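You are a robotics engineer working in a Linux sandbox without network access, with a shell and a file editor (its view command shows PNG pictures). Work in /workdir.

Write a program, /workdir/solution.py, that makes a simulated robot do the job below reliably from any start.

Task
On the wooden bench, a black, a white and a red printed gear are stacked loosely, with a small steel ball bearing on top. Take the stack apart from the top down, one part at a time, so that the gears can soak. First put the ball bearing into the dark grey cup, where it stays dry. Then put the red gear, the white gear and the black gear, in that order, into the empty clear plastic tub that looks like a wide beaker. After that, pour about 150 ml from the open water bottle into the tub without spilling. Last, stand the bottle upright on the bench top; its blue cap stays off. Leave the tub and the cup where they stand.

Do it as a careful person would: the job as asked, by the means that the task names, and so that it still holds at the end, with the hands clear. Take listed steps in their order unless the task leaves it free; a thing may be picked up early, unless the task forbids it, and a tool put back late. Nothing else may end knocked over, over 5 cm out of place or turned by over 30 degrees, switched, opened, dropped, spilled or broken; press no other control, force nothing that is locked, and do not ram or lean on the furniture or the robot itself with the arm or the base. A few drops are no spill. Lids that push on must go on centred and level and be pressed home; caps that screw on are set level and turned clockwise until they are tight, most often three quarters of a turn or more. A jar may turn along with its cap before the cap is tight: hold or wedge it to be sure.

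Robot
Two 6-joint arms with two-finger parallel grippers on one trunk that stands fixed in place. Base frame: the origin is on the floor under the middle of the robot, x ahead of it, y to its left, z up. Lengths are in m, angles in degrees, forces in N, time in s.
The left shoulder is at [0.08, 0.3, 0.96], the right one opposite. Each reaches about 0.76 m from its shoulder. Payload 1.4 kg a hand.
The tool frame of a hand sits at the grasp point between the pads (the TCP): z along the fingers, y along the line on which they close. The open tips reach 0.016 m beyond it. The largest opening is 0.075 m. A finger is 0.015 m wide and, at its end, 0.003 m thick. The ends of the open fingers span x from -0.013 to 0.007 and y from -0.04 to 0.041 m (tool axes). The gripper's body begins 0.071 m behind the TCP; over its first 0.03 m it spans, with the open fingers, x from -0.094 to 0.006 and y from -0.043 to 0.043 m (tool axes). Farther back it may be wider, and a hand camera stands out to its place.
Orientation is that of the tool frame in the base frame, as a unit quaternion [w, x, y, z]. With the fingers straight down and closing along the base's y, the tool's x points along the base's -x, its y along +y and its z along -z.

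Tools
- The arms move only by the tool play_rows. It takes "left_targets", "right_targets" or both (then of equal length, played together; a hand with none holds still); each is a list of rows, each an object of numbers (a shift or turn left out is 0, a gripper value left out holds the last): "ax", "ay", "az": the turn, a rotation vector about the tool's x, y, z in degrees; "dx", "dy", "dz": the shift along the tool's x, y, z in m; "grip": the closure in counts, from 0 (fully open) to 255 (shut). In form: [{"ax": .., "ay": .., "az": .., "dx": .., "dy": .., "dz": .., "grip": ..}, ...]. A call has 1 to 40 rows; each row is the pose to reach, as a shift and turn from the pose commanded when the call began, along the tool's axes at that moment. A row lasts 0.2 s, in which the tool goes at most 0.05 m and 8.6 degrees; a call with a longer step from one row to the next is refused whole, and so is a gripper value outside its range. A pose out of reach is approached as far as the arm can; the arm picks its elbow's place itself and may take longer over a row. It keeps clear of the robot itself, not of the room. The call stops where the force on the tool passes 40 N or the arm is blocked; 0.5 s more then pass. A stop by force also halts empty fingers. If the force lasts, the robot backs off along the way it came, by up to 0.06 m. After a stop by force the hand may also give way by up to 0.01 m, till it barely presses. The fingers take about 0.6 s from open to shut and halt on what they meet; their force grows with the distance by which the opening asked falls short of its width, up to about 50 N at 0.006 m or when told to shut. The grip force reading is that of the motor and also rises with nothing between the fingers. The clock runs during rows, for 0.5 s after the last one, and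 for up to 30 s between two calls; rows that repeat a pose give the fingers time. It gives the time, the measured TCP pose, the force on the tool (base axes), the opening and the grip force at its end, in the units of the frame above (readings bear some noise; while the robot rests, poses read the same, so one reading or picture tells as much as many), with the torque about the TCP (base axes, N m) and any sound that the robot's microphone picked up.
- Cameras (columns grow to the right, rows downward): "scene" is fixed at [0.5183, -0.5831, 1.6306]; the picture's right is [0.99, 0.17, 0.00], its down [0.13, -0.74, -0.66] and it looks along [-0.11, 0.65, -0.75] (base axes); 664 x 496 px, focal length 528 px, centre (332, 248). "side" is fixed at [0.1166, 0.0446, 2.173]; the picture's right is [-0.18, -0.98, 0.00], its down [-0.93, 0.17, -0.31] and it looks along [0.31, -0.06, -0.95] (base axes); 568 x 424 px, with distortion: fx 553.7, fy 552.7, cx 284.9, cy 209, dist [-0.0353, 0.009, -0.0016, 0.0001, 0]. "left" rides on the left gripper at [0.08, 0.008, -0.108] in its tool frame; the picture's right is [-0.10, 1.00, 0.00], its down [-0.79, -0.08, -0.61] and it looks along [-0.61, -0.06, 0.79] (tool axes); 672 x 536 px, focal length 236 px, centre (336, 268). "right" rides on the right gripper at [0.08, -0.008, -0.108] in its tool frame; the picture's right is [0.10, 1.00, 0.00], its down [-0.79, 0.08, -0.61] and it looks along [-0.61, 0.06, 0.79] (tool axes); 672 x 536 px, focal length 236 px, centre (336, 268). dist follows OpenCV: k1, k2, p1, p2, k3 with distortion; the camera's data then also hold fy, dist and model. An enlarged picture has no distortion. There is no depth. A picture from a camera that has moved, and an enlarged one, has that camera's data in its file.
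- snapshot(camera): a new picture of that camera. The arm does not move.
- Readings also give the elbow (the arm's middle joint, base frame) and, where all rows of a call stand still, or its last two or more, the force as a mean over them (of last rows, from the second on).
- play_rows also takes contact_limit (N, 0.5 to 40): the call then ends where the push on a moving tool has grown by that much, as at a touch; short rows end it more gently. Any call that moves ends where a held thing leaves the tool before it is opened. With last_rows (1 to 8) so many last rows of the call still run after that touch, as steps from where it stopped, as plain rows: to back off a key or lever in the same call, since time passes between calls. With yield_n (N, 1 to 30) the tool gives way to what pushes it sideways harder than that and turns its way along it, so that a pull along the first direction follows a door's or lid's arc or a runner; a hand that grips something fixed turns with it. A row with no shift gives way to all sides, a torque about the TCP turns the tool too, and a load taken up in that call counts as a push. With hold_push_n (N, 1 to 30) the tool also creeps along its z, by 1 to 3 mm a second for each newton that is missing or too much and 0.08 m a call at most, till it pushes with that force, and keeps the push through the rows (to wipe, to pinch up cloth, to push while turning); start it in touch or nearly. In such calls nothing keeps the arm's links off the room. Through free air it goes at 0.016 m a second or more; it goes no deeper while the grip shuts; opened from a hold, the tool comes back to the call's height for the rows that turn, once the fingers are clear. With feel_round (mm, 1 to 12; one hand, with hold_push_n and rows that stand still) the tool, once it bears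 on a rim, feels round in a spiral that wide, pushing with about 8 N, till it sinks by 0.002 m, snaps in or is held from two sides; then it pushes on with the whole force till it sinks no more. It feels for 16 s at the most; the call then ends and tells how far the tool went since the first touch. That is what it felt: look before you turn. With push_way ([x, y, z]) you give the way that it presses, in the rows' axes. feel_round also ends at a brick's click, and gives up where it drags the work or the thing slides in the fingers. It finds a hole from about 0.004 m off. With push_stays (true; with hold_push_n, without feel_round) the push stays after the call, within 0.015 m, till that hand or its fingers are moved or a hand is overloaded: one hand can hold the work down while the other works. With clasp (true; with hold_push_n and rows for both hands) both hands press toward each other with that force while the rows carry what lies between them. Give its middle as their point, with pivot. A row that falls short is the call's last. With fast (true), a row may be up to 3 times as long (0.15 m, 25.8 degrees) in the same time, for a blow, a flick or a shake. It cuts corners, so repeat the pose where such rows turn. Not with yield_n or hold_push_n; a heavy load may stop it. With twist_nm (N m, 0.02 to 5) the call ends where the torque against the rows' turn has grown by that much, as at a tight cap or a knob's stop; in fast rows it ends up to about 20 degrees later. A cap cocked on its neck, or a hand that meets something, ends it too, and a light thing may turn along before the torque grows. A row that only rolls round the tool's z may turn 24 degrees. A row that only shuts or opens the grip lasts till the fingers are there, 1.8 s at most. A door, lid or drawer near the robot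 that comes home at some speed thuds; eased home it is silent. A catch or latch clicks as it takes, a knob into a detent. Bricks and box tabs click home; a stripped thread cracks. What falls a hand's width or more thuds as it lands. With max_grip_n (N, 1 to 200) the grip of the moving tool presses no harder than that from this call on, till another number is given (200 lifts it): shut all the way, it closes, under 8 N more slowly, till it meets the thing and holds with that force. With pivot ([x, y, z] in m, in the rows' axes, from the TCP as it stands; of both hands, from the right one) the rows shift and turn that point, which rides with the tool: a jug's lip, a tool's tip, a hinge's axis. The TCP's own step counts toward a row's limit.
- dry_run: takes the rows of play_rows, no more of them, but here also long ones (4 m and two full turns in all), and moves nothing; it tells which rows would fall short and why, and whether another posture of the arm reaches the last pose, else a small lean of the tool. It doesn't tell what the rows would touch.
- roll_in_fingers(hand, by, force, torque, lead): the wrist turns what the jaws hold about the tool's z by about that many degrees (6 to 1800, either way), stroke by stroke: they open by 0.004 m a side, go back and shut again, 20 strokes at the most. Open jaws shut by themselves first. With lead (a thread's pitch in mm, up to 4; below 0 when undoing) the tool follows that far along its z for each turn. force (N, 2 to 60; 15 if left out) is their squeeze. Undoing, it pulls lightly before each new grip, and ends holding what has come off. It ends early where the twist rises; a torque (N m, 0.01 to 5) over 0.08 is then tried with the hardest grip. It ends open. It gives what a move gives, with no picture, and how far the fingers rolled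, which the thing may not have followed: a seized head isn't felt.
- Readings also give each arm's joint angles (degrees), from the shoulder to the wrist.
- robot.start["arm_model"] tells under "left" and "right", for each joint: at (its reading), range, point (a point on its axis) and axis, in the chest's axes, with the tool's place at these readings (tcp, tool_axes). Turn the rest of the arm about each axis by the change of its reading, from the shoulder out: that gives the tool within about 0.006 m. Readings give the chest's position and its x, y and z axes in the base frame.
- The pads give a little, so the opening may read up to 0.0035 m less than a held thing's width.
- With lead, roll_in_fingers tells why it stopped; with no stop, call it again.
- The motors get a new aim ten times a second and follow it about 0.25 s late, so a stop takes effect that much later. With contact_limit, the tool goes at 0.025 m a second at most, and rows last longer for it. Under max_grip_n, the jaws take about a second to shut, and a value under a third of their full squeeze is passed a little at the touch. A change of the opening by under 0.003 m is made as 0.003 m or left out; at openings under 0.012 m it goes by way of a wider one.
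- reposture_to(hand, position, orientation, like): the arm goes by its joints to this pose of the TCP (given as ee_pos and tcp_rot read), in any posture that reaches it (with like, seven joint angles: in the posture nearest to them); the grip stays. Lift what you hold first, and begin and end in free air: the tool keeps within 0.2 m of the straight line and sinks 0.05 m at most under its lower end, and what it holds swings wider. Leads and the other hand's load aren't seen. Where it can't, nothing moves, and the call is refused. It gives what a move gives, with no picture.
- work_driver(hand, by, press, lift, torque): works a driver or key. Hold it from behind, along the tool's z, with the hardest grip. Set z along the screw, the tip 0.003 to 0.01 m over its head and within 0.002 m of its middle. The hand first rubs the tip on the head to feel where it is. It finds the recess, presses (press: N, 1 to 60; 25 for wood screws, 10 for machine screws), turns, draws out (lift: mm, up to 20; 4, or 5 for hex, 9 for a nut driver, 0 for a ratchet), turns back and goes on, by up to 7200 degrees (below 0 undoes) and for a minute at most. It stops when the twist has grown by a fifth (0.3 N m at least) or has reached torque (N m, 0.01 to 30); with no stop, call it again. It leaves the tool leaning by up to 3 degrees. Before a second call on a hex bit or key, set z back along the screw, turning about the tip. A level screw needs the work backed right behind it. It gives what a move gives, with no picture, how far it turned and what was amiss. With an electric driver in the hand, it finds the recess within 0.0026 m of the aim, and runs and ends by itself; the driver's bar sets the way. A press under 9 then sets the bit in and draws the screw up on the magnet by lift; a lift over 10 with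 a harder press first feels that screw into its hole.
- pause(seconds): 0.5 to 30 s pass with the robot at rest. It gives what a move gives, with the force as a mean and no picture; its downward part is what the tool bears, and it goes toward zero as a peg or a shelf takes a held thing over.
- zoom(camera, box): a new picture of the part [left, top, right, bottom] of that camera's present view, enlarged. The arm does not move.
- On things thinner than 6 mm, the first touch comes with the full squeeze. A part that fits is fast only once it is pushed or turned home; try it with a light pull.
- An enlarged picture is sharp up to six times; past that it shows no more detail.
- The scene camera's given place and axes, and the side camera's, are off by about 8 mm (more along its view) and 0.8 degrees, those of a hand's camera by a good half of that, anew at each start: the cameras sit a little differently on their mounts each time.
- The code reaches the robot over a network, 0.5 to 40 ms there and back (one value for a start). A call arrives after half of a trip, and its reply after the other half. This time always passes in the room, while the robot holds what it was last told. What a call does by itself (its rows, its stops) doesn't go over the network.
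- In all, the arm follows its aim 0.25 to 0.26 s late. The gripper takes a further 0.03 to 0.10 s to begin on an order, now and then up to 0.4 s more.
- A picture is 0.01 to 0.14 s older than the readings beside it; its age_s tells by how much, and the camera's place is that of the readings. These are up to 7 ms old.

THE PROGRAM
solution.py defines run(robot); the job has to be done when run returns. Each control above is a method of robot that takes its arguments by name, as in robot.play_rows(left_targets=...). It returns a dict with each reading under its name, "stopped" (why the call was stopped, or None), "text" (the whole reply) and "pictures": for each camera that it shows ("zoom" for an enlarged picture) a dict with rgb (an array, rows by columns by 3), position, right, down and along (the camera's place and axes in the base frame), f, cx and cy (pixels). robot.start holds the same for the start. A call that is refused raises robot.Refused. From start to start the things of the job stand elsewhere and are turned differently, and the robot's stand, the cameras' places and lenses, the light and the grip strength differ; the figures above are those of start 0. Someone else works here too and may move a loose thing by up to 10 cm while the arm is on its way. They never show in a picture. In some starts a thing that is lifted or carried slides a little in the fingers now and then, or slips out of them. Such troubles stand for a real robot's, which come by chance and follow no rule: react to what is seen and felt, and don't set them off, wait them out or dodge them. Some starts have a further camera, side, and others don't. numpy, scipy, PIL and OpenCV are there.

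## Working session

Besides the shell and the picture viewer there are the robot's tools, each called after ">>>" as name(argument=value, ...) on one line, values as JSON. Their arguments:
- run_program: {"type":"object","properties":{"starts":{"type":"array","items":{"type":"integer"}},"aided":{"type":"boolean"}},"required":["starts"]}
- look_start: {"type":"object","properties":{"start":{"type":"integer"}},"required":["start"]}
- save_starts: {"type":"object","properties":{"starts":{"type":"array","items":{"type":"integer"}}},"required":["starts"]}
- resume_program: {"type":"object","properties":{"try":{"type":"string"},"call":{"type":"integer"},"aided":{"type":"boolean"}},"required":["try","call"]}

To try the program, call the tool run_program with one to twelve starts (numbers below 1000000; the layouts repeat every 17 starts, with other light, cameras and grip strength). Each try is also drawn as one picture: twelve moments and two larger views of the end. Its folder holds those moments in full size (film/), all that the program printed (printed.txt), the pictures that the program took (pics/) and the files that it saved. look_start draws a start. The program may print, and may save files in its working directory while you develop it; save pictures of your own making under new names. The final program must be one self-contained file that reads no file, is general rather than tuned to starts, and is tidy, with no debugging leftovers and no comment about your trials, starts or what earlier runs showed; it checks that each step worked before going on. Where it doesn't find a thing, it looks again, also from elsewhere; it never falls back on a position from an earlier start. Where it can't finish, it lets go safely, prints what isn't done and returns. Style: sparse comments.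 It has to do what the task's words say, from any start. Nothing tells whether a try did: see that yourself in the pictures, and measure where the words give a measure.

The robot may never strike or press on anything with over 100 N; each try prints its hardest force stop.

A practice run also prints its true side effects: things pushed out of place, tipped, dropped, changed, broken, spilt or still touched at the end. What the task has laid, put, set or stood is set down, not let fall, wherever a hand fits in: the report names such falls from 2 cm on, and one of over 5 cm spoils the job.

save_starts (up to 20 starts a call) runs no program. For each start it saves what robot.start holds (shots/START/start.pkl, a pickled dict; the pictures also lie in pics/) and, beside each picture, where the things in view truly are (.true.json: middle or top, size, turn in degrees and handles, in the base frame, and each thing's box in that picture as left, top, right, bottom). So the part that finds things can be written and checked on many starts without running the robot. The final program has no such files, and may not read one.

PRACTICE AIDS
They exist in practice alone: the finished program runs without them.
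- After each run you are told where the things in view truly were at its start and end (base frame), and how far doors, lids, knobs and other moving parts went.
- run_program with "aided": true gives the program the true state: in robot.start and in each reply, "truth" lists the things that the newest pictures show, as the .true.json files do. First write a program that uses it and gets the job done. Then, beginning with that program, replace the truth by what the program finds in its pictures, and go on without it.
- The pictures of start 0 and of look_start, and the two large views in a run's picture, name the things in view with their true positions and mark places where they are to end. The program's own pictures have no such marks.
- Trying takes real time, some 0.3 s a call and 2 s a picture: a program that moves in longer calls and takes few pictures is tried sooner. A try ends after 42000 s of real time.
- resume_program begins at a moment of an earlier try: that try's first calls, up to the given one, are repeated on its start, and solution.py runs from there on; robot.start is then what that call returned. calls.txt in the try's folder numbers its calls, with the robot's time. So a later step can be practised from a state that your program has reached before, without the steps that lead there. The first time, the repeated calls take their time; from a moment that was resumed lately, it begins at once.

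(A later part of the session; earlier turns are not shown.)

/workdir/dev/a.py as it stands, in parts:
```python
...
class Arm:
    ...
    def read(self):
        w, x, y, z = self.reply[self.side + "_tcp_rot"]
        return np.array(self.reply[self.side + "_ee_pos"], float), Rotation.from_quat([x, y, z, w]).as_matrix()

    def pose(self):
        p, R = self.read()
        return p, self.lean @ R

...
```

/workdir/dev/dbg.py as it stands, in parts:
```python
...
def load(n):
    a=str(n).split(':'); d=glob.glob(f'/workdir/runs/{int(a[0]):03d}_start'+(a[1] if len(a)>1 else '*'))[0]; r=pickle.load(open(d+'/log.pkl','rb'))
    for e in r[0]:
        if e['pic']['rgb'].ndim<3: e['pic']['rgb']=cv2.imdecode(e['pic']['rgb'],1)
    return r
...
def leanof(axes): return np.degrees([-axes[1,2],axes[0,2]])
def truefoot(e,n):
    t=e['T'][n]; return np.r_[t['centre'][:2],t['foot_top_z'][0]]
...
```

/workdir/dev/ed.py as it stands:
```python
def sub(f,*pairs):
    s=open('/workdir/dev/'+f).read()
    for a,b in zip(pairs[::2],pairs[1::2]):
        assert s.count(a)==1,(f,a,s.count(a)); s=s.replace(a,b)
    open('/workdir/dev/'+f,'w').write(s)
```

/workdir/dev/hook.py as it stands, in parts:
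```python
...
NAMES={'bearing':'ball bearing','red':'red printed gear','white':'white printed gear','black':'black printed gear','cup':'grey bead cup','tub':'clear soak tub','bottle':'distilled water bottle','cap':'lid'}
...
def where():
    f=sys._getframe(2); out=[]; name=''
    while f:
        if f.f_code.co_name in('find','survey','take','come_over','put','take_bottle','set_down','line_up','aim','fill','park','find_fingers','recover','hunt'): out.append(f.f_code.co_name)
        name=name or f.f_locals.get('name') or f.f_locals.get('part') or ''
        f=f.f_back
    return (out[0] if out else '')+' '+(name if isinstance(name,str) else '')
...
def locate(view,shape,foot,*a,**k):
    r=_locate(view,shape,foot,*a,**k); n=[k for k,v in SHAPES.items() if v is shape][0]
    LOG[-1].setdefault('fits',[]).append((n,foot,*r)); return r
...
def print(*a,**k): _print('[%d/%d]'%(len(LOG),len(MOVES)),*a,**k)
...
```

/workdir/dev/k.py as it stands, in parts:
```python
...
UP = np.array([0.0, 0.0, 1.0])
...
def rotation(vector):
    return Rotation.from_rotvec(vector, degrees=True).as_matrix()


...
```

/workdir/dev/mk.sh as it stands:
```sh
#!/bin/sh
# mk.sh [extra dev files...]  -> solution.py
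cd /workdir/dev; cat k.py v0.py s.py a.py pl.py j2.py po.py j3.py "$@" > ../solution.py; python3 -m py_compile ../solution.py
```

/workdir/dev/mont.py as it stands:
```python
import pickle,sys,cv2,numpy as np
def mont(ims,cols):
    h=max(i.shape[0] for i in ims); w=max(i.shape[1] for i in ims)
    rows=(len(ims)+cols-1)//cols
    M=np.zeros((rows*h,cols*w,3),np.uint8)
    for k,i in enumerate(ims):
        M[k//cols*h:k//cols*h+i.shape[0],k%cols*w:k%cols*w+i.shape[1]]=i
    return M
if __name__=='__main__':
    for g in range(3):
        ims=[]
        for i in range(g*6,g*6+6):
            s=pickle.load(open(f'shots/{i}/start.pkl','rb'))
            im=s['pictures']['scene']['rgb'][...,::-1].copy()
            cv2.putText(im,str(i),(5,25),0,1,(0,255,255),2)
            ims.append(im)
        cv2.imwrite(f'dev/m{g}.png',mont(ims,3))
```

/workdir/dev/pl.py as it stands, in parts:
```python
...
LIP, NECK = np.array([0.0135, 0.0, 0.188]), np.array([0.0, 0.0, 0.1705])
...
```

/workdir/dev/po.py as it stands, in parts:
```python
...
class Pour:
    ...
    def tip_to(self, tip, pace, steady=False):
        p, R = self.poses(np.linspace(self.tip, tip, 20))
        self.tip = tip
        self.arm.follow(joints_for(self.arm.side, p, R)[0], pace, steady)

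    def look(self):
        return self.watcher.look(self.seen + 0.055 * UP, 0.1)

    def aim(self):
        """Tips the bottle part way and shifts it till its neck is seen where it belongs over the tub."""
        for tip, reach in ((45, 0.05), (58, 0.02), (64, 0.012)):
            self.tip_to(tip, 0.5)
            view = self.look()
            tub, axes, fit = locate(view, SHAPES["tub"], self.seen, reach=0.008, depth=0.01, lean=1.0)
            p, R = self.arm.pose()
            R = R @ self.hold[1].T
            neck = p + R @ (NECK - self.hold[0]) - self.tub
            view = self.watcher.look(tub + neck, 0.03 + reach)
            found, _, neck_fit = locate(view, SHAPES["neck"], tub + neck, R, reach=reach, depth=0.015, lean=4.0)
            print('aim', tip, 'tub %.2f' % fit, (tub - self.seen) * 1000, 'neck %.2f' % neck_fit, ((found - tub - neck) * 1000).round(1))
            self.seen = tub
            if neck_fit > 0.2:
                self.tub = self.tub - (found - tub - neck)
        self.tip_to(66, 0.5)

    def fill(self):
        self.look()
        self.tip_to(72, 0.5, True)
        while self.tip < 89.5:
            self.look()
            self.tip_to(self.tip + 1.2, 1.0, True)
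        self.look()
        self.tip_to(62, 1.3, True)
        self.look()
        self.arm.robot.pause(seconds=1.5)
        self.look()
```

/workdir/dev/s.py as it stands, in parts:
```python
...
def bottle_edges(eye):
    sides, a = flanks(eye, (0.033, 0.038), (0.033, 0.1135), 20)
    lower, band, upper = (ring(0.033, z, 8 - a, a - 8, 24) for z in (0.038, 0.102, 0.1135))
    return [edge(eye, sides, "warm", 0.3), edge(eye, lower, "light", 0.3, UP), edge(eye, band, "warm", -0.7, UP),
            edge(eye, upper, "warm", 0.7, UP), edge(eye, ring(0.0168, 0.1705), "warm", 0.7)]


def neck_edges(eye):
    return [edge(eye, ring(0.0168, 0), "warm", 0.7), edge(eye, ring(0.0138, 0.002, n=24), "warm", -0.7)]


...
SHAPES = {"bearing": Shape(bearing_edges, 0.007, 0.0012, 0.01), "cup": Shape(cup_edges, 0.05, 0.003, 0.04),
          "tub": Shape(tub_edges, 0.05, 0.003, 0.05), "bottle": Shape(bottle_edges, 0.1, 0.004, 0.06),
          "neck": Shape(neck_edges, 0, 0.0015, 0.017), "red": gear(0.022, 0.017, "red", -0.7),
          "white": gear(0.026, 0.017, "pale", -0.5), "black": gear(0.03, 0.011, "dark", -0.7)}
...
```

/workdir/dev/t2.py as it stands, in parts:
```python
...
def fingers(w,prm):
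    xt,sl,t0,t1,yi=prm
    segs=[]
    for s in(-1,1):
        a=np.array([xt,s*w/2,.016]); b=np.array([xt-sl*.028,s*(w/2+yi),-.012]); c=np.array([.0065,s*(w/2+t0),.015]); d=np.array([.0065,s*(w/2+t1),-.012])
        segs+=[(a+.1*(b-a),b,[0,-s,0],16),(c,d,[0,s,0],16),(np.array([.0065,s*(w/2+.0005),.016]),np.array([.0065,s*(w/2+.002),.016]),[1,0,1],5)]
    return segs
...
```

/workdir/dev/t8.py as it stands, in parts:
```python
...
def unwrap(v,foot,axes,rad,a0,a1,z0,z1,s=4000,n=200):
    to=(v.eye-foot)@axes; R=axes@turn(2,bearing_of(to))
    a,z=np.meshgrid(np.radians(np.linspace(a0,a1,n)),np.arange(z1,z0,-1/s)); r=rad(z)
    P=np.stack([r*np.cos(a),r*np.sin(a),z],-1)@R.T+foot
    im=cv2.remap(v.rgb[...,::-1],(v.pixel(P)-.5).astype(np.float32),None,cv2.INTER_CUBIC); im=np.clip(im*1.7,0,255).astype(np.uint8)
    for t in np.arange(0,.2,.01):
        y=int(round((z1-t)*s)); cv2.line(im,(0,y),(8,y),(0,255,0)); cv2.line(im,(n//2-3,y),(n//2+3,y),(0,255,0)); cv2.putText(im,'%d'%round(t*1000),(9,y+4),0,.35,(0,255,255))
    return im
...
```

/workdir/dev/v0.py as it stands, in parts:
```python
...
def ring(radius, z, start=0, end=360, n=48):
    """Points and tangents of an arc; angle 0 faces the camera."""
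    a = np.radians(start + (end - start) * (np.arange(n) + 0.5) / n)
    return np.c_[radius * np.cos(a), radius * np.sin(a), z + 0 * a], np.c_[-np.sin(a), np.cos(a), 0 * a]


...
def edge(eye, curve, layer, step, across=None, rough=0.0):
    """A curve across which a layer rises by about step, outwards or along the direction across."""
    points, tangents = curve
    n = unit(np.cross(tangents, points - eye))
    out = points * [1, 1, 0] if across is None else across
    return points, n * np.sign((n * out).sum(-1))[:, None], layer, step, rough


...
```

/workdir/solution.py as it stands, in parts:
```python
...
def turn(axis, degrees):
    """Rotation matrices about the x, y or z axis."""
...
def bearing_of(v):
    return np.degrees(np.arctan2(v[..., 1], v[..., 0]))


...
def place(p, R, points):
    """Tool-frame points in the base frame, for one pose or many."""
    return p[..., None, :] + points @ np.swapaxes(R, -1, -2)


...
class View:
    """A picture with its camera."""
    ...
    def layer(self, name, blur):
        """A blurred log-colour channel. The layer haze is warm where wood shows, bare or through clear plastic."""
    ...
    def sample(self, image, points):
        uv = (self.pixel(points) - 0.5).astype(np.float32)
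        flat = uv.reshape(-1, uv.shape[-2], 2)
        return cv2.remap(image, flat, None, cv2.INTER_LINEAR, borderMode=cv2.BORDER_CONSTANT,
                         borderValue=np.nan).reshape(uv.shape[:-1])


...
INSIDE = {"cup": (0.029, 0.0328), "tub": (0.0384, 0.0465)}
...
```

View /workdir/dev/a.png

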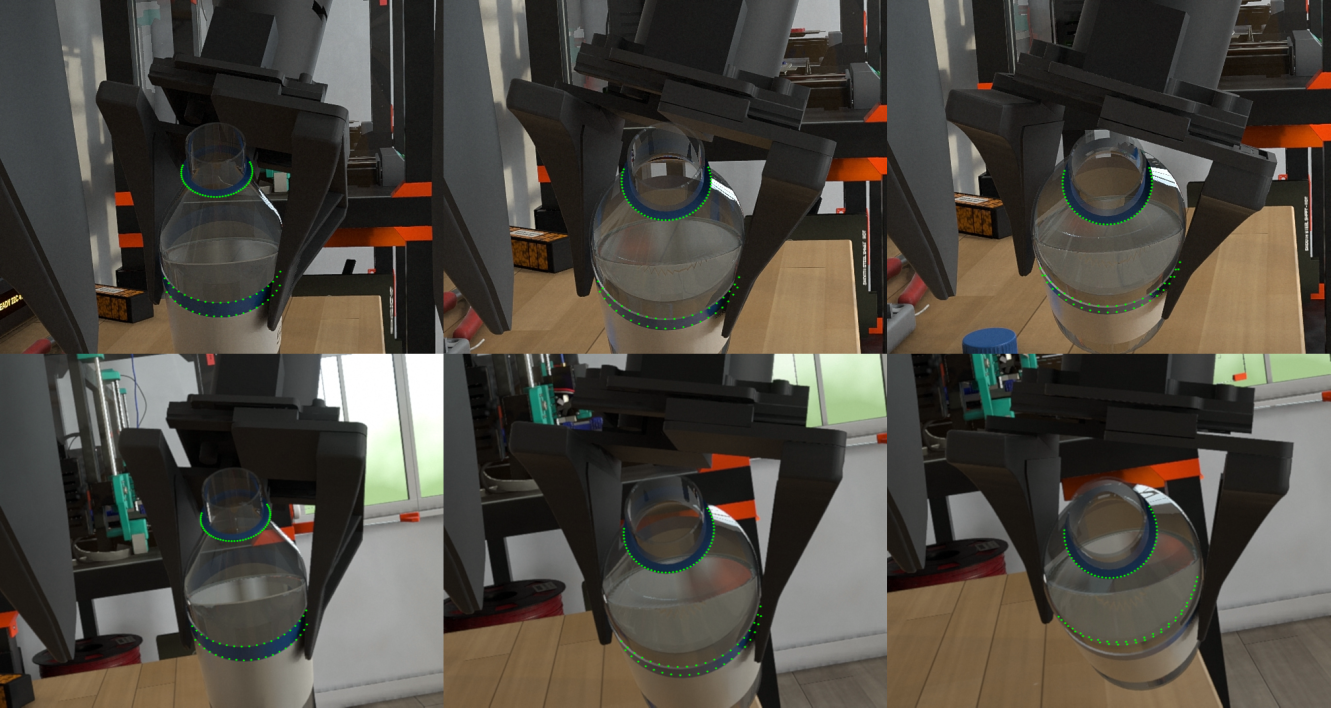

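```bash
cd /workdir/dev; python3 - <<'E'
from ed import sub
sub('s.py','''    return [edge(eye, ring(0.0168, 0), "warm", 0.7), edge(eye, ring(0.0138, 0.002, n=24), "warm", -0.7)]
''','''    band, upper = (ring(0.033, z, -65, 65, 20) for z in (-0.0685, -0.057))
    return [edge(eye, ring(0.016, 0, -110, 110), "warm", 0.7), edge(eye, band, "warm", -0.7, UP), edge(eye, upper, "warm", 0.7, UP)]
''','ring(0.0168, 0.1705)','ring(0.0163, 0.1705)')
s=open('po.py').read(); i=s.index('    def aim(')
s=s[:i]+'''    def aim(self):
        """Tips the bottle part way and corrects its pose till its neck is seen where it belongs over the tub."""
        for tip, reach, trust in ((45, 0.05, 1.0), (52, 0.02, 0.6), (66, 0.012, 0.0)):
            self.tip_to(tip, 0.5)
            p, tool = self.arm.pose()
            R = tool @ self.hold[1].T
            neck = self.seen + p + R @ (NECK - self.hold[0]) - self.tub
            view = self.watcher.look(neck - 0.02 * R[:, 2], 0.05 + reach)
            found, axes, fit = locate(view, SHAPES["neck"], neck, R, reach=reach, depth=0.015, lean=1 + 4 * trust)
            print('aim', tip, 'neck %.2f' % fit, ((found - neck) * 1000).round(1), np.degrees(np.cross(R[:, 2], axes[:, 2])), TRUE[NAMES['bottle']].get('tilt') if TRUE else '')
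            if fit > 0.17:
                R = rotation(trust * np.degrees(np.cross(R[:, 2], axes[:, 2]))) @ R
                self.hold = self.hold[0], R.T @ tool
                self.tub = p + R @ (NECK - self.hold[0]) - (found - self.seen)
        self.tip_to(70, 0.5)

    def fill(self):
        self.look()
        self.tip_to(74, 0.5, True)
        while self.tip < 89:
            self.look()
            self.tip_to(self.tip + 1.2, 1.0, True)
        self.look()
        self.tip_to(66, 1.3, True)
        self.look()
        self.arm.robot.pause(seconds=1.5)
        self.look()
'''
open('po.py','w').write(s)
sub('po.py','self.seen + 0.055 * UP, 0.1)','self.seen + 0.055 * UP, 0.08)')
sub('hook.py',"name=name or f.f_locals.get('name') or f.f_locals.get('part') or ''","name=name or (f.f_code.co_name not in('run','_run') and (f.f_locals.get('name') or f.f_locals.get('part'))) or ''")
E
./mk.sh hook.py
```

```text
(no output)
```

>>> run_program(starts=[23,31], aided=true)

```text
start 23: the program ran to its end; ended at 248 s after 225 calls; force stops 0; side effects: none; picture: runs/015_start23/film.png
truly, at the start (base frame, m): ball bearing middle [0.54, 0.07, 0.907], turned -90.0 degrees; grey bead cup middle [0.475, 0.27, 0.888], turned -101.0 degrees; red printed gear middle [0.54, 0.07, 0.894], turned -90.0 degrees; clear soak tub middle [0.52, -0.068, 0.888], turned -7.0 degrees; white printed gear middle [0.54, 0.07, 0.874], turned -90.0 degrees; black printed gear middle [0.54, 0.07, 0.857], turned -90.0 degrees; distilled water bottle middle [0.655, -0.074, 0.944], turned -163.0 degrees; finishing bench top top [0.68, 0.21, 0.85], turned -90.0 degrees; lid middle [0.6, -0.28, 0.858], turned -90.0 degrees; grey printed cover plate middle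 [0.73, -0.295, 0.86], turned 0.0 degrees; pliers middle [0.718, -0.452, 0.858], turned -82.0 degrees; sanding block middle [0.74, -0.19, 0.865], turned -5.0 degrees; grey printed block middle [0.725, -0.08, 0.857], turned -90.0 degrees; support scrap middle [0.695, 0.223, 0.86], turned -97.0 degrees; dryer dial middle [0.794, -0.45, 0.887], turned to -35.0 degrees (shut -35.0, open 35.0); tools drawer middle [0.623, 0.46, 0.652], slid to 0.0 (shut 0.0, open 0.38)
truly, at the end (base frame, m): ball bearing middle [0.486, 0.273, 0.857], turned -100.0 degrees; grey bead cup middle [0.475, 0.27, 0.888], turned -101.0 degrees; red printed gear middle [0.53, -0.054, 0.864], turned -100.0 degrees; clear soak tub middle [0.518, -0.065, 0.888], turned -7.0 degrees; white printed gear middle [0.509, -0.078, 0.876], turned -102.0 degrees; black printed gear middle [0.504, -0.064, 0.895], turned -112.0 degrees; distilled water bottle middle [0.678, -0.055, 0.944], turned -163.0 degrees; finishing bench top top [0.68, 0.21, 0.85], turned -90.0 degrees; lid middle [0.6, -0.28, 0.858], turned -90.0 degrees
truly, parts that move: dryer dial turns from -35 (shut) to 35 (open) degrees: -35 at the start, -35 to -35 on the way, -35 at the end; tools drawer slides from 0 (shut) to 380 (open) mm: 0 at the start, 0 to 0 on the way, 0 at the end; brass insert of the white block slides from 0 (shut) to 6 (open) mm: 0 at the start, 0 to 0 on the way, 0 at the end; brass insert of the green block slides from 0 (shut) to 6 (open) mm: 0 at the start, 0 to 0 on the way, 0 at the end; insert press switch turns from -35 (shut) to 35 (open) degrees: -35 at the start, -35 to -35 on the way, -35 at the end; brass insert of the grey block slides from 0 (shut) to 6 (open) mm: 0 at the start, 0 to 0 on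 the way, 0 at the end; insert press handle slides from 0 (shut) to 60 (open) mm: -0 at the start, -0 to -0 on the way, -0 at the end
[60/115] aim 45 neck 0.38 [-3.2 -1.6  0.8] [3.  0.3 0.2] 38
[61/116] aim 52 neck 0.32 [-0.8 -7.3  5.8] [6.3 0.3 1. ] 44
[62/117] aim 66 neck 0.26 [0.3 1.8 1.7] [ 2.1  0.6 -0.5] 61
[82/143] cpu 19 clock 248

start 31: the program ran to its end; ended at 296 s after 266 calls; force stops 0; side effects: spilled 6 ml or g; something was spilt; picture: runs/015_start31/film.png
truly, at the start (base frame, m): ball bearing middle [0.59, 0.02, 0.907], turned -90.0 degrees; grey bead cup middle [0.506, 0.149, 0.888], turned -52.0 degrees; red printed gear middle [0.59, 0.02, 0.894], turned -90.0 degrees; clear soak tub middle [0.629, -0.094, 0.888], turned -122.0 degrees; white printed gear middle [0.59, 0.02, 0.874], turned -90.0 degrees; black printed gear middle [0.59, 0.02, 0.857], turned -90.0 degrees; distilled water bottle middle [0.591, -0.259, 0.944], turned -107.0 degrees; finishing bench top top [0.73, 0.16, 0.85], turned -90.0 degrees; lid middle [0.65, -0.33, 0.858], turned -90.0 degrees; white filament offcut middle [0.735, -0.41, 0.851], turned -110.0 degrees; support scrap middle [0.745, 0.173, 0.86], turned -97.0 degrees; tools drawer middle [0.673, 0.41, 0.652], slid to 0.0 (shut 0.0, open 0.38); sponge middle [0.78, 0.29, 0.866]; grey printed cover plate middle [0.78, -0.345, 0.86], turned 0.0 degrees; sanding block middle [0.79, -0.24, 0.865], turned -5.0 degrees; yellow scrap tray middle [0.775, 0.165, 0.87], turned 0.0 degrees
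truly, at the end (base frame, m): ball bearing middle [0.503, 0.15, 0.857], turned -136.0 degrees; grey bead cup middle [0.506, 0.149, 0.888], turned -52.0 degrees; red printed gear middle [0.626, -0.109, 0.864], turned -105.0 degrees; clear soak tub middle [0.629, -0.099, 0.888], turned -121.0 degrees; white printed gear middle [0.641, -0.09, 0.88], turned -88.0 degrees; black printed gear middle [0.625, -0.086, 0.897], turned -93.0 degrees; distilled water bottle middle [0.612, -0.258, 0.944], turned -104.0 degrees; finishing bench top top [0.73, 0.16, 0.85], turned -90.0 degrees; lid middle [0.65, -0.33, 0.858], turned -90.0 degrees
truly, parts that move: tools drawer slides from 0 (shut) to 380 (open) mm: 0 at the start, 0 to 0 on the way, 0 at the end; brass insert of the white block slides from 0 (shut) to 6 (open) mm: 0 at the start, 0 to 0 on the way, 0 at the end; brass insert of the green block slides from 0 (shut) to 6 (open) mm: 0 at the start, 0 to 0 on the way, 0 at the end; brass insert of the grey block slides from 0 (shut) to 6 (open) mm: 0 at the start, 0 to 0 on the way, 0 at the end; insert press switch turns from -35 (shut) to 35 (open) degrees: -35 at the start, -35 to -35 on the way, -35 at the end; dryer dial turns from -35 (shut) to 35 (open) degrees: -35 at the start, -35 to -35 on the way, -35 at the end
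[60/113] aim 45 neck 0.21 [ 13.3 -25.4  -4. ] [6.3 0.  0.1] 42
[60/113] the right arm was stopped: row 1 steps farther than a row can; nothing moved
[69/140] aim 45 neck 0.20 [ 1.5 -3.5  1.2] [ 1.4 -1.4  1.3] 42
[70/141] aim 52 neck 0.17 [ 3.  -8.2  1.1] [ 2.4 -0.1  0.2] 50
[71/142] aim 66 neck 0.10 [-4.7 10.4  3.7] [-1.5 -0.1  0.1] 66
[95/169] cpu 23 clock 294
```

```bash
cd /workdir/dev; python3 lm.py 15:23 56 99; echo; python3 lm.py 15:31 56 99; echo; python3 t13.py 15:23 15:31; cat > t15.py <<'E'
import sys
exec(open('/workdir/solution.py').read().split('# ---- dev hook')[0]); exec(open('/workdir/dev/dbg.py').read())
np.set_printoptions(precision=0,suppress=True,linewidth=200)
for r in sys.argv[1:]:
    L=load(r)[0]
    for i,e in enumerate(L):
        if e['tag'].startswith('fill'):
            b=e['T']['distilled water bottle']; print(i,'t%.1f'%e['clock'],b.get('tilt'),(np.array(b['centre'])-truefoot(e,'clear soak tub'))*1000,end=' | ')
    print()
E
python3 t15.py 15:23 15:31; python3 lm.py 15:31 4 0.5 69+ 70+ 71+ 72 78 80 82 83 84 85 86 88
```

```text
| 56 r:take_bottle bottle 32 34 | 58 l:line_up  33(12) | 59 l:aim  38 32(9) 26 | 62 l:fill  - - - - - - - - - - - - - - - - - | 79 s:find cup 40 | 80 s:find tub 29(22) | 81 s:find bottle 40(34) 
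| 56 r:take_bottle bottle 31 30 | 58 l:line_up  32(17) | 59 l:aim  21(29) | 60 s:find cup 34(23) | 61 s:find tub 40(37) | 62 s:find bottle 40(39) | 63 r:take_bottle bottle 33(8) 30 31 30 | 67 l:line_up  31(16) | 68 l:aim  20 17(9) 10(12) | 71 l:fill  - - - - - - - - - - - - - - - - - | 88 s:find cup 34(23) | 89 s:find tub 22(34) | 90 s:hunt tub - | 91 s:find tub 27(45) 12(10) 9(16) | 94 s:find bottle 33(38) 
15:23 59 seen [  6.7 -51.9 194.4] true [  8.1 -55.7 201.3] guess [  9.8 -50.3 193.5] tilt 38 39.9 tuberr [-5.  -0.6  3.8]
15:23 60 seen [ 10.6 -54.9 181.4] true [ 11.6 -56.1 189. ] guess [ 11.5 -47.6 175.6] tilt 44 45.3 tuberr [-5.  -0.6  3.8]
15:23 61 seen [  9.5 -34.  151.1] true [ 12.1 -36.  158.1] guess [  9.2 -35.8 149.4] tilt 61 62.6 tuberr [-5.  -0.6  3.8]
15:31 59 seen [  3.7 -88.5 210. ] true [  2.  -52.8 216.9] guess [ -9.6 -63.1 214. ] tilt 42 36.6 tuberr [12.3  6.9 -3. ]
15:31 68 seen [ -7.  -69.  215.5] true [  0.9 -56.9 217.9] guess [ -8.5 -65.4 214.3] tilt 42 42.5 tuberr [10.9  7.6 -3.1]
15:31 69 seen [ -6.4 -70.3 204. ] true [ -1.4 -50.4 207.2] guess [ -9.4 -62.1 202.9] tilt 50 49.0 tuberr [10.9  7.6 -3.1]
15:31 70 seen [-11.1 -40.7 171.1] true [ -1.8 -31.1 172.1] guess [ -6.4 -51.1 167.3] tilt 66 67.5 tuberr [10.9  7.6 -3.1]Traceback (most recent call last):
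  File "/workdir/dev/t15.py", line 8, in <module>
    b=e['T']['distilled water bottle']; print(i,'t%.1f'%e['clock'],b.get('tilt'),(np.array(b['centre'])-truefoot(e,'clear soak tub'))*1000,end=' | ')
                                                ~~~~~~~^~~~~~~~~~~
TypeError: must be real number, not NoneType
```

View /workdir/dev/a.png

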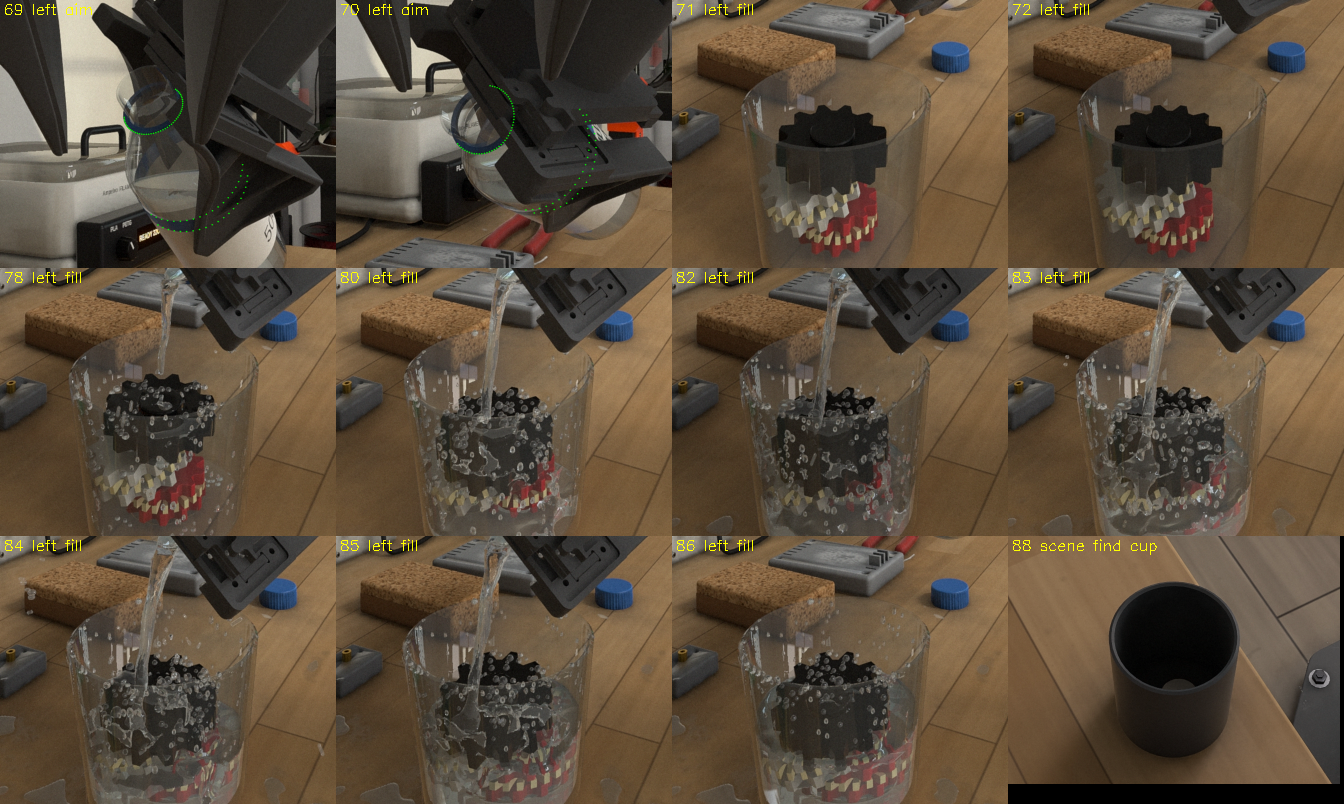

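```bash
cd /workdir/dev; sed -i "s/'t%.1f'%e\['clock'\]/'t%.1f'%e['read']['clock']/" t15.py; python3 t15.py 15:23 15:31; python3 lm.py 15:23 4 0.5 62 68 69 70 71 72 73 74 75 76 77 78
```

```text
62 t206.5 66 [  23. -106.  111.] | 63 t207.4 70 [  22. -103.  105.] | 64 t208.2 71 [  22. -103.  103.] | 65 t209.0 72 [  24. -103.  103.] | 66 t209.7 73 [  23. -103.  101.] | 67 t210.4 75 [  24. -103.   98.] | 68 t211.2 75 [  23. -102.   97.] | 69 t211.9 77 [  23. -102.   96.] | 70 t212.6 78 [  23. -103.   98.] | 71 t213.3 79 [  22. -102.   97.] | 72 t214.1 80 [  23. -103.   99.] | 73 t214.8 81 [  23. -102.  100.] | 74 t215.5 83 [  23. -101.  101.] | 75 t216.4 84 [  24. -101.  103.] | 76 t217.1 85 [  23. -101.  104.] | 77 t218.4 63 [  22. -105.  112.] | 78 t220.5 63 [  22. -105.  114.] | 
71 t253.4 70 [  -4. -100.  130.] | 72 t254.3 74 [ -3. -99. 129.] | 73 t255.2 76 [ -2. -98. 122.] | 74 t255.9 77 [ -3. -99. 121.] | 75 t256.7 78 [ -3. -99. 120.] | 76 t257.5 79 [ -2. -98. 119.] | 77 t258.2 80 [ -2. -99. 117.] | 78 t258.9 81 [ -1. -99. 117.] | 79 t259.7 83 [  0. -99. 120.] | 80 t260.4 84 [ -1. -99. 122.] | 81 t261.1 85 [  0. -99. 123.] | 82 t261.8 86 [  0. -98. 125.] | 83 t262.5 88 [  1. -98. 128.] | 84 t263.3 89 [  0. -98. 131.] | 85 t264.0 90 [  2. -98. 134.] | 86 t265.3 67 [  -2. -100.  142.] | 87 t267.3 67 [  -2. -100.  143.] | 
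```

View /workdir/dev/a.png

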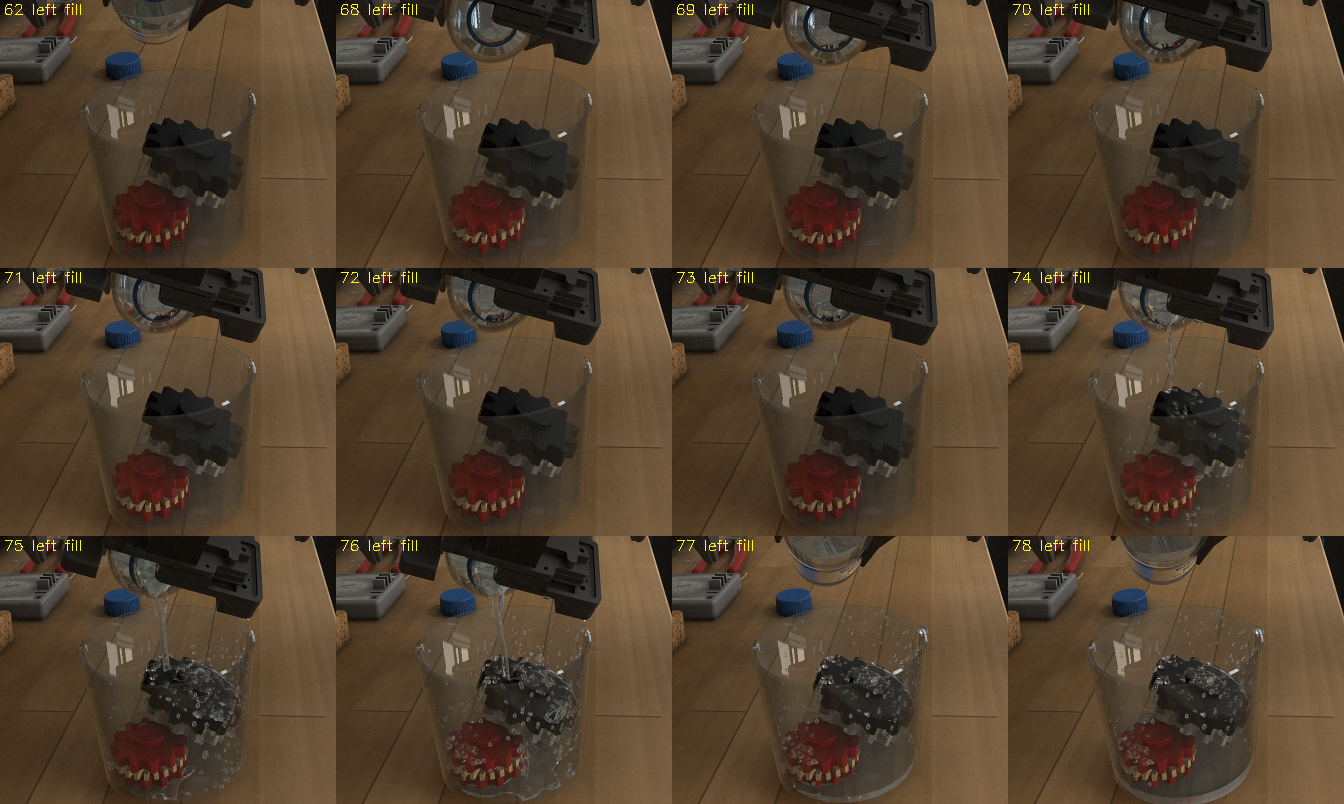

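```bash
cd /workdir/dev; cat > t16.py <<'E'
import sys
exec(open('/workdir/solution.py').read().split('# ---- dev hook')[0]); exec(open('/workdir/dev/dbg.py').read())
exec(open('t8.py').read().split("if __name__")[0].split('\n',1)[1])
rt=lambda z:.0384+(z-.003)*(.0462-.0384)/.072
L=load('15:31')[0]; ims=[]
for i in(62,94):
    n,g,f,A,s=L[i]['fits'][0]; ims.append(unwrap(View(L[i]['pic']),f,A,lambda z:.0315+0*z,100,260,.02,.13))
n,g,f,A,s=L[91]['fits'][0]; v=View(L[91]['pic']); ims.append(np.vstack([unwrap(v,f,A,rt,-85,85,-.005,.055),unwrap(v,f,A,rt,95,265,-.005,.055)]))
v=View(L[87]['pic']); f,A,s=locate(View(L[71]['pic']),SHAPES['tub'],L[67]['fits'][0][2],reach=.01,lean=1); ims.append(np.vstack([unwrap(v,f,A,rt,-85,85,-.005,.055),unwrap(v,f,A,rt,95,265,-.005,.055)]))
ims=[cv2.copyMakeBorder(i,0,536-i.shape[0],0,0,0) for i in ims]
top=np.hstack(ims+[L[94]['pic']['rgb'][:,140:524,::-1].copy() if 0 else cv2.resize(L[94]['pic']['rgb'][...,::-1],(718,536))[:,100:644]])
bot=np.hstack([L[87]['pic']['rgb'][::-1,::-1,::-1],cv2.resize(L[91]['pic']['rgb'][...,::-1],(718,536))[:,23:695]])
cv2.imwrite('a.png',np.vstack([top,bot]))
E
python3 t16.py
```

```text
(no output)
```

View /workdir/dev/a.png

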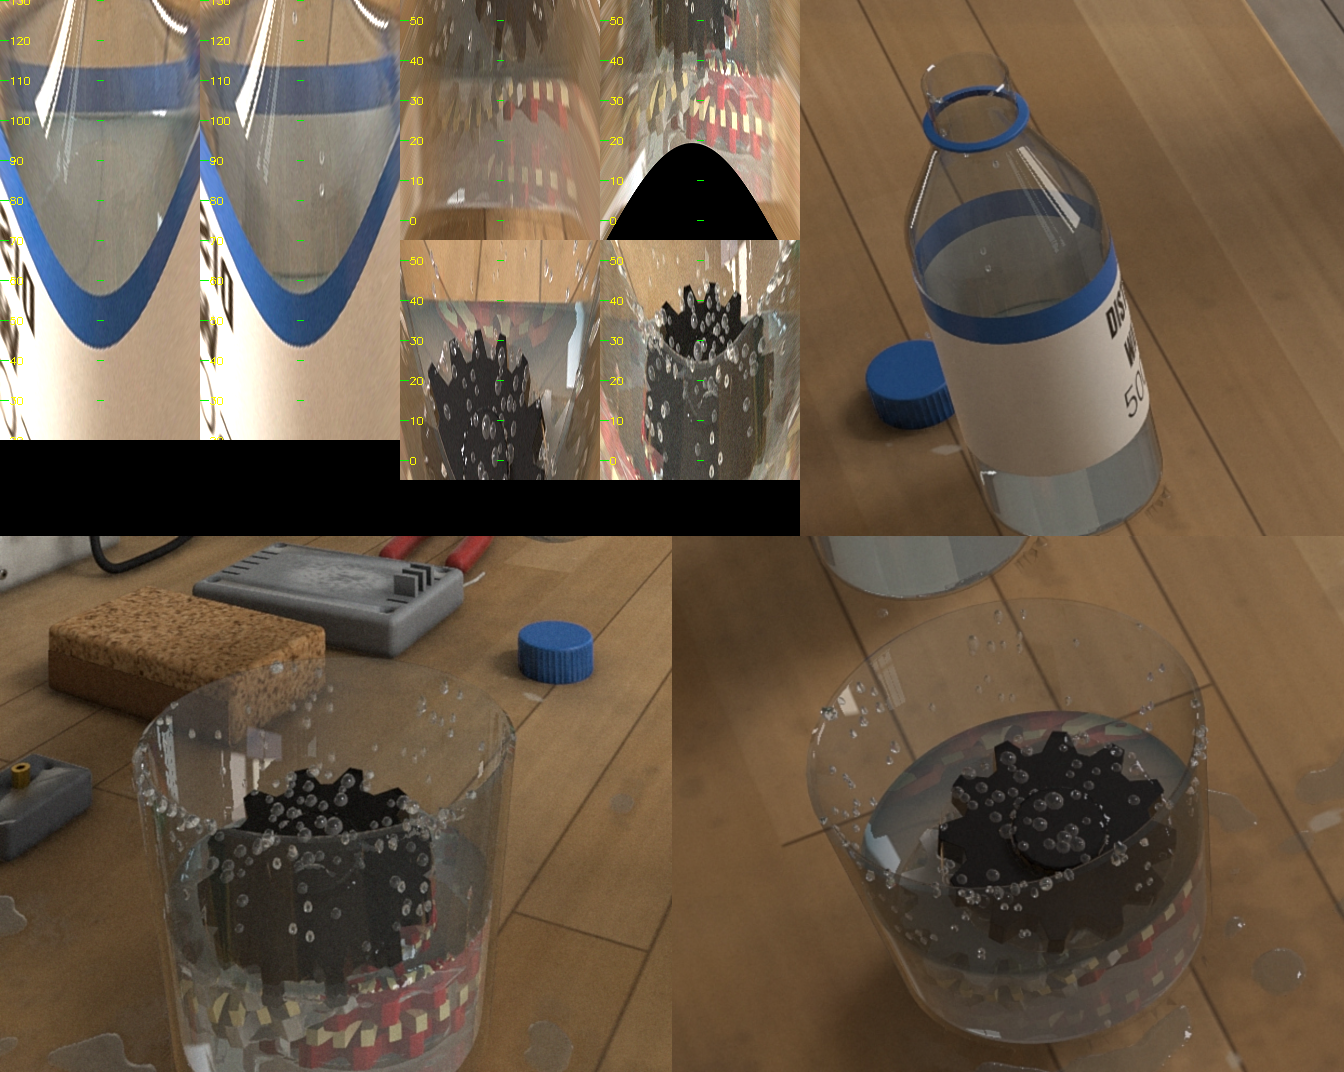

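```bash
cd /workdir/dev
cat > t17.py <<'E'
import sys
exec(open('/workdir/solution.py').read().split('# ---- dev hook')[0]); exec(open('/workdir/dev/dbg.py').read())
np.set_printoptions(precision=0,suppress=True,linewidth=200)
Z=np.arange(0,.0701,.0005)
def wall(view,foot,axes,a0,a1,layer):
    R=axes@turn(2,bearing_of((view.eye-foot)@axes))
    P=np.array([ring(np.interp(z,[.003,.075],INSIDE['tub']),z,a0,a1,90)[0] for z in Z])
    return view.sample(view.layer(layer,1.2),place(foot,R,P))
def prof(v,ref,foot,axes):
    out=[]
    for a0,a1,layer,step in((105,255,'warm',.15),(-75,75,'light',-.15)):
        d=wall(v,foot,axes,a0,a1,layer)-wall(ref,foot,axes,a0,a1,layer); r=np.zeros_like(d); r[3:-3]=(d[6:]-d[:-6])/step
        out.append(np.nan_to_num(r/(1+abs(r))).mean(1))
    return out
if __name__=='__main__':
  rows=[]
  for r in sys.argv[1:]:
    L=load(r)[0]; idx=[i for i,e in enumerate(L) if e['tag'].startswith('fill')]; g=[f[2] for e in L[:idx[0]] for f in e.get('fits',[]) if f[0]=='tub'][-1]
    ref=View(L[idx[0]]['pic']); foot,axes,s=locate(ref,SHAPES['tub'],g,reach=.005,lean=1); print(r,s,(foot-g)*1000,leanof(axes)); P=[]
    for i in idx:
        a,b=prof(View(L[i]['pic']),ref,foot,axes); P.append((a,b)); e=L[i]; bt=e['T']['distilled water bottle']; rd=e['read']
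        print(i,bt['tilt'],'far %.1f %.2f near %.1f %.2f'%(Z[a.argmax()]*1000,a.max(),Z[b.argmax()]*1000,b.max()),(np.array(bt['centre'])-rd['right_ee_pos'])*1000,np.array(rd['right_ee_pos'])*1000)
    P=np.array(P); rows.append(np.hstack([cv2.resize(np.clip(P[:,k].T[::-1]*600+40,0,255).astype(np.uint8),(300,420),interpolation=0) for k in(0,1)]))
  cv2.imwrite('a.png',np.hstack(rows))
E
python3 t17.py 15:31; python3 t17.py 15:23 | cut -c1-120 | awk 'NR%3==0'; python3 t17.py 15:31 15:23 >/dev/null;  grep -n "" ../runs/015_start31/calls.txt | sed -n '150,162p' | cut -c1-150
```

```text
15:31 0.2505051657712968 [-13.  -6.   1.] [-2. -1.]
71 70 far 0.0 0.00 near 0.0 0.00 [-4. -3. -2.] [ 629. -196.  982.]
72 74 far 44.5 0.06 near 56.0 0.04 [-4. -2. -1.] [ 630. -196.  980.]
73 76 far 31.0 0.05 near 28.5 0.03 [-3. -3. -2.] [ 630. -194.  974.]
74 77 far 36.5 0.07 near 38.5 0.05 [-3. -3. -1.] [ 630. -196.  972.]
75 78 far 36.5 0.04 near 39.0 0.05 [-3. -2.  0.] [ 630. -196.  970.]
76 79 far 36.0 0.06 near 32.5 0.05 [-3. -2.  1.] [ 630. -195.  968.]
77 80 far 36.0 0.09 near 22.0 0.06 [-3. -2.  0.] [ 630. -196.  967.]
78 81 far 5.0 0.08 near 32.0 0.08 [-3. -2.  0.] [ 631. -196.  967.]
79 83 far 6.5 0.15 near 25.5 0.19 [-3. -2.  0.] [ 632. -196.  970.]
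80 84 far 6.5 0.18 near 45.5 0.18 [-4. -2.  0.] [ 632. -196.  972.]
81 85 far 36.5 0.15 near 40.5 0.19 [-3. -2.  1.] [ 632. -196.  972.]
82 86 far 41.5 0.19 near 33.5 0.19 [-3. -1.  0.] [ 632. -196.  975.]
83 88 far 26.5 0.20 near 41.0 0.21 [-3. -1.  0.] [ 633. -196.  978.]
84 89 far 36.5 0.19 near 29.5 0.18 [-4. -1.  1.] [ 633. -196.  980.]
85 90 far 31.5 0.19 near 33.5 0.37 [-3. -1.  2.] [ 634. -196.  982.]
86 67 far 36.5 0.38 near 41.5 0.31 [-5. -0. -3.] [ 632. -199.  995.]
87 67 far 36.5 0.35 near 41.5 0.31 [-5. -1. -3.] [ 632. -198.  996.]
63 70 far 9.5 0.09 near 17.0 0.10 [-2. -2.  3.] [ 542. -166.  952.]
66 73 far 9.5 0.10 near 17.5 0.14 [-2. -3.  2.] [ 543. -165.  948.]
69 77 far 9.5 0.10 near 17.5 0.13 [-1. -2.  4.] [ 542. -165.  942.]
72 80 far 9.5 0.09 near 17.0 0.14 [-1. -2.  4.] [ 542. -166.  945.]
75 84 far 8.0 0.16 near 13.0 0.09 [-1. -1.  4.] [ 543. -165.  949.]
78 63 far 9.0 0.25 near 6.5 0.56 [-2. -1.  2.] [ 542. -169.  962.]
150:150 160.1 s play_rows
151:151 160.1 s zoom
152:152 160.2 s zoom
153:153 160.4 s zoom
154:154 162.1 s play_rows
155:155 165.5 s play_rows
156:156 165.5 s zoom
157:157 166.8 s play_rows
158:158 166.8 s zoom
159:159 167.9 s play_rows
160:160 167.9 s zoom
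161:161 169.0 s play_rows
162:162 169.0 s zoom
```

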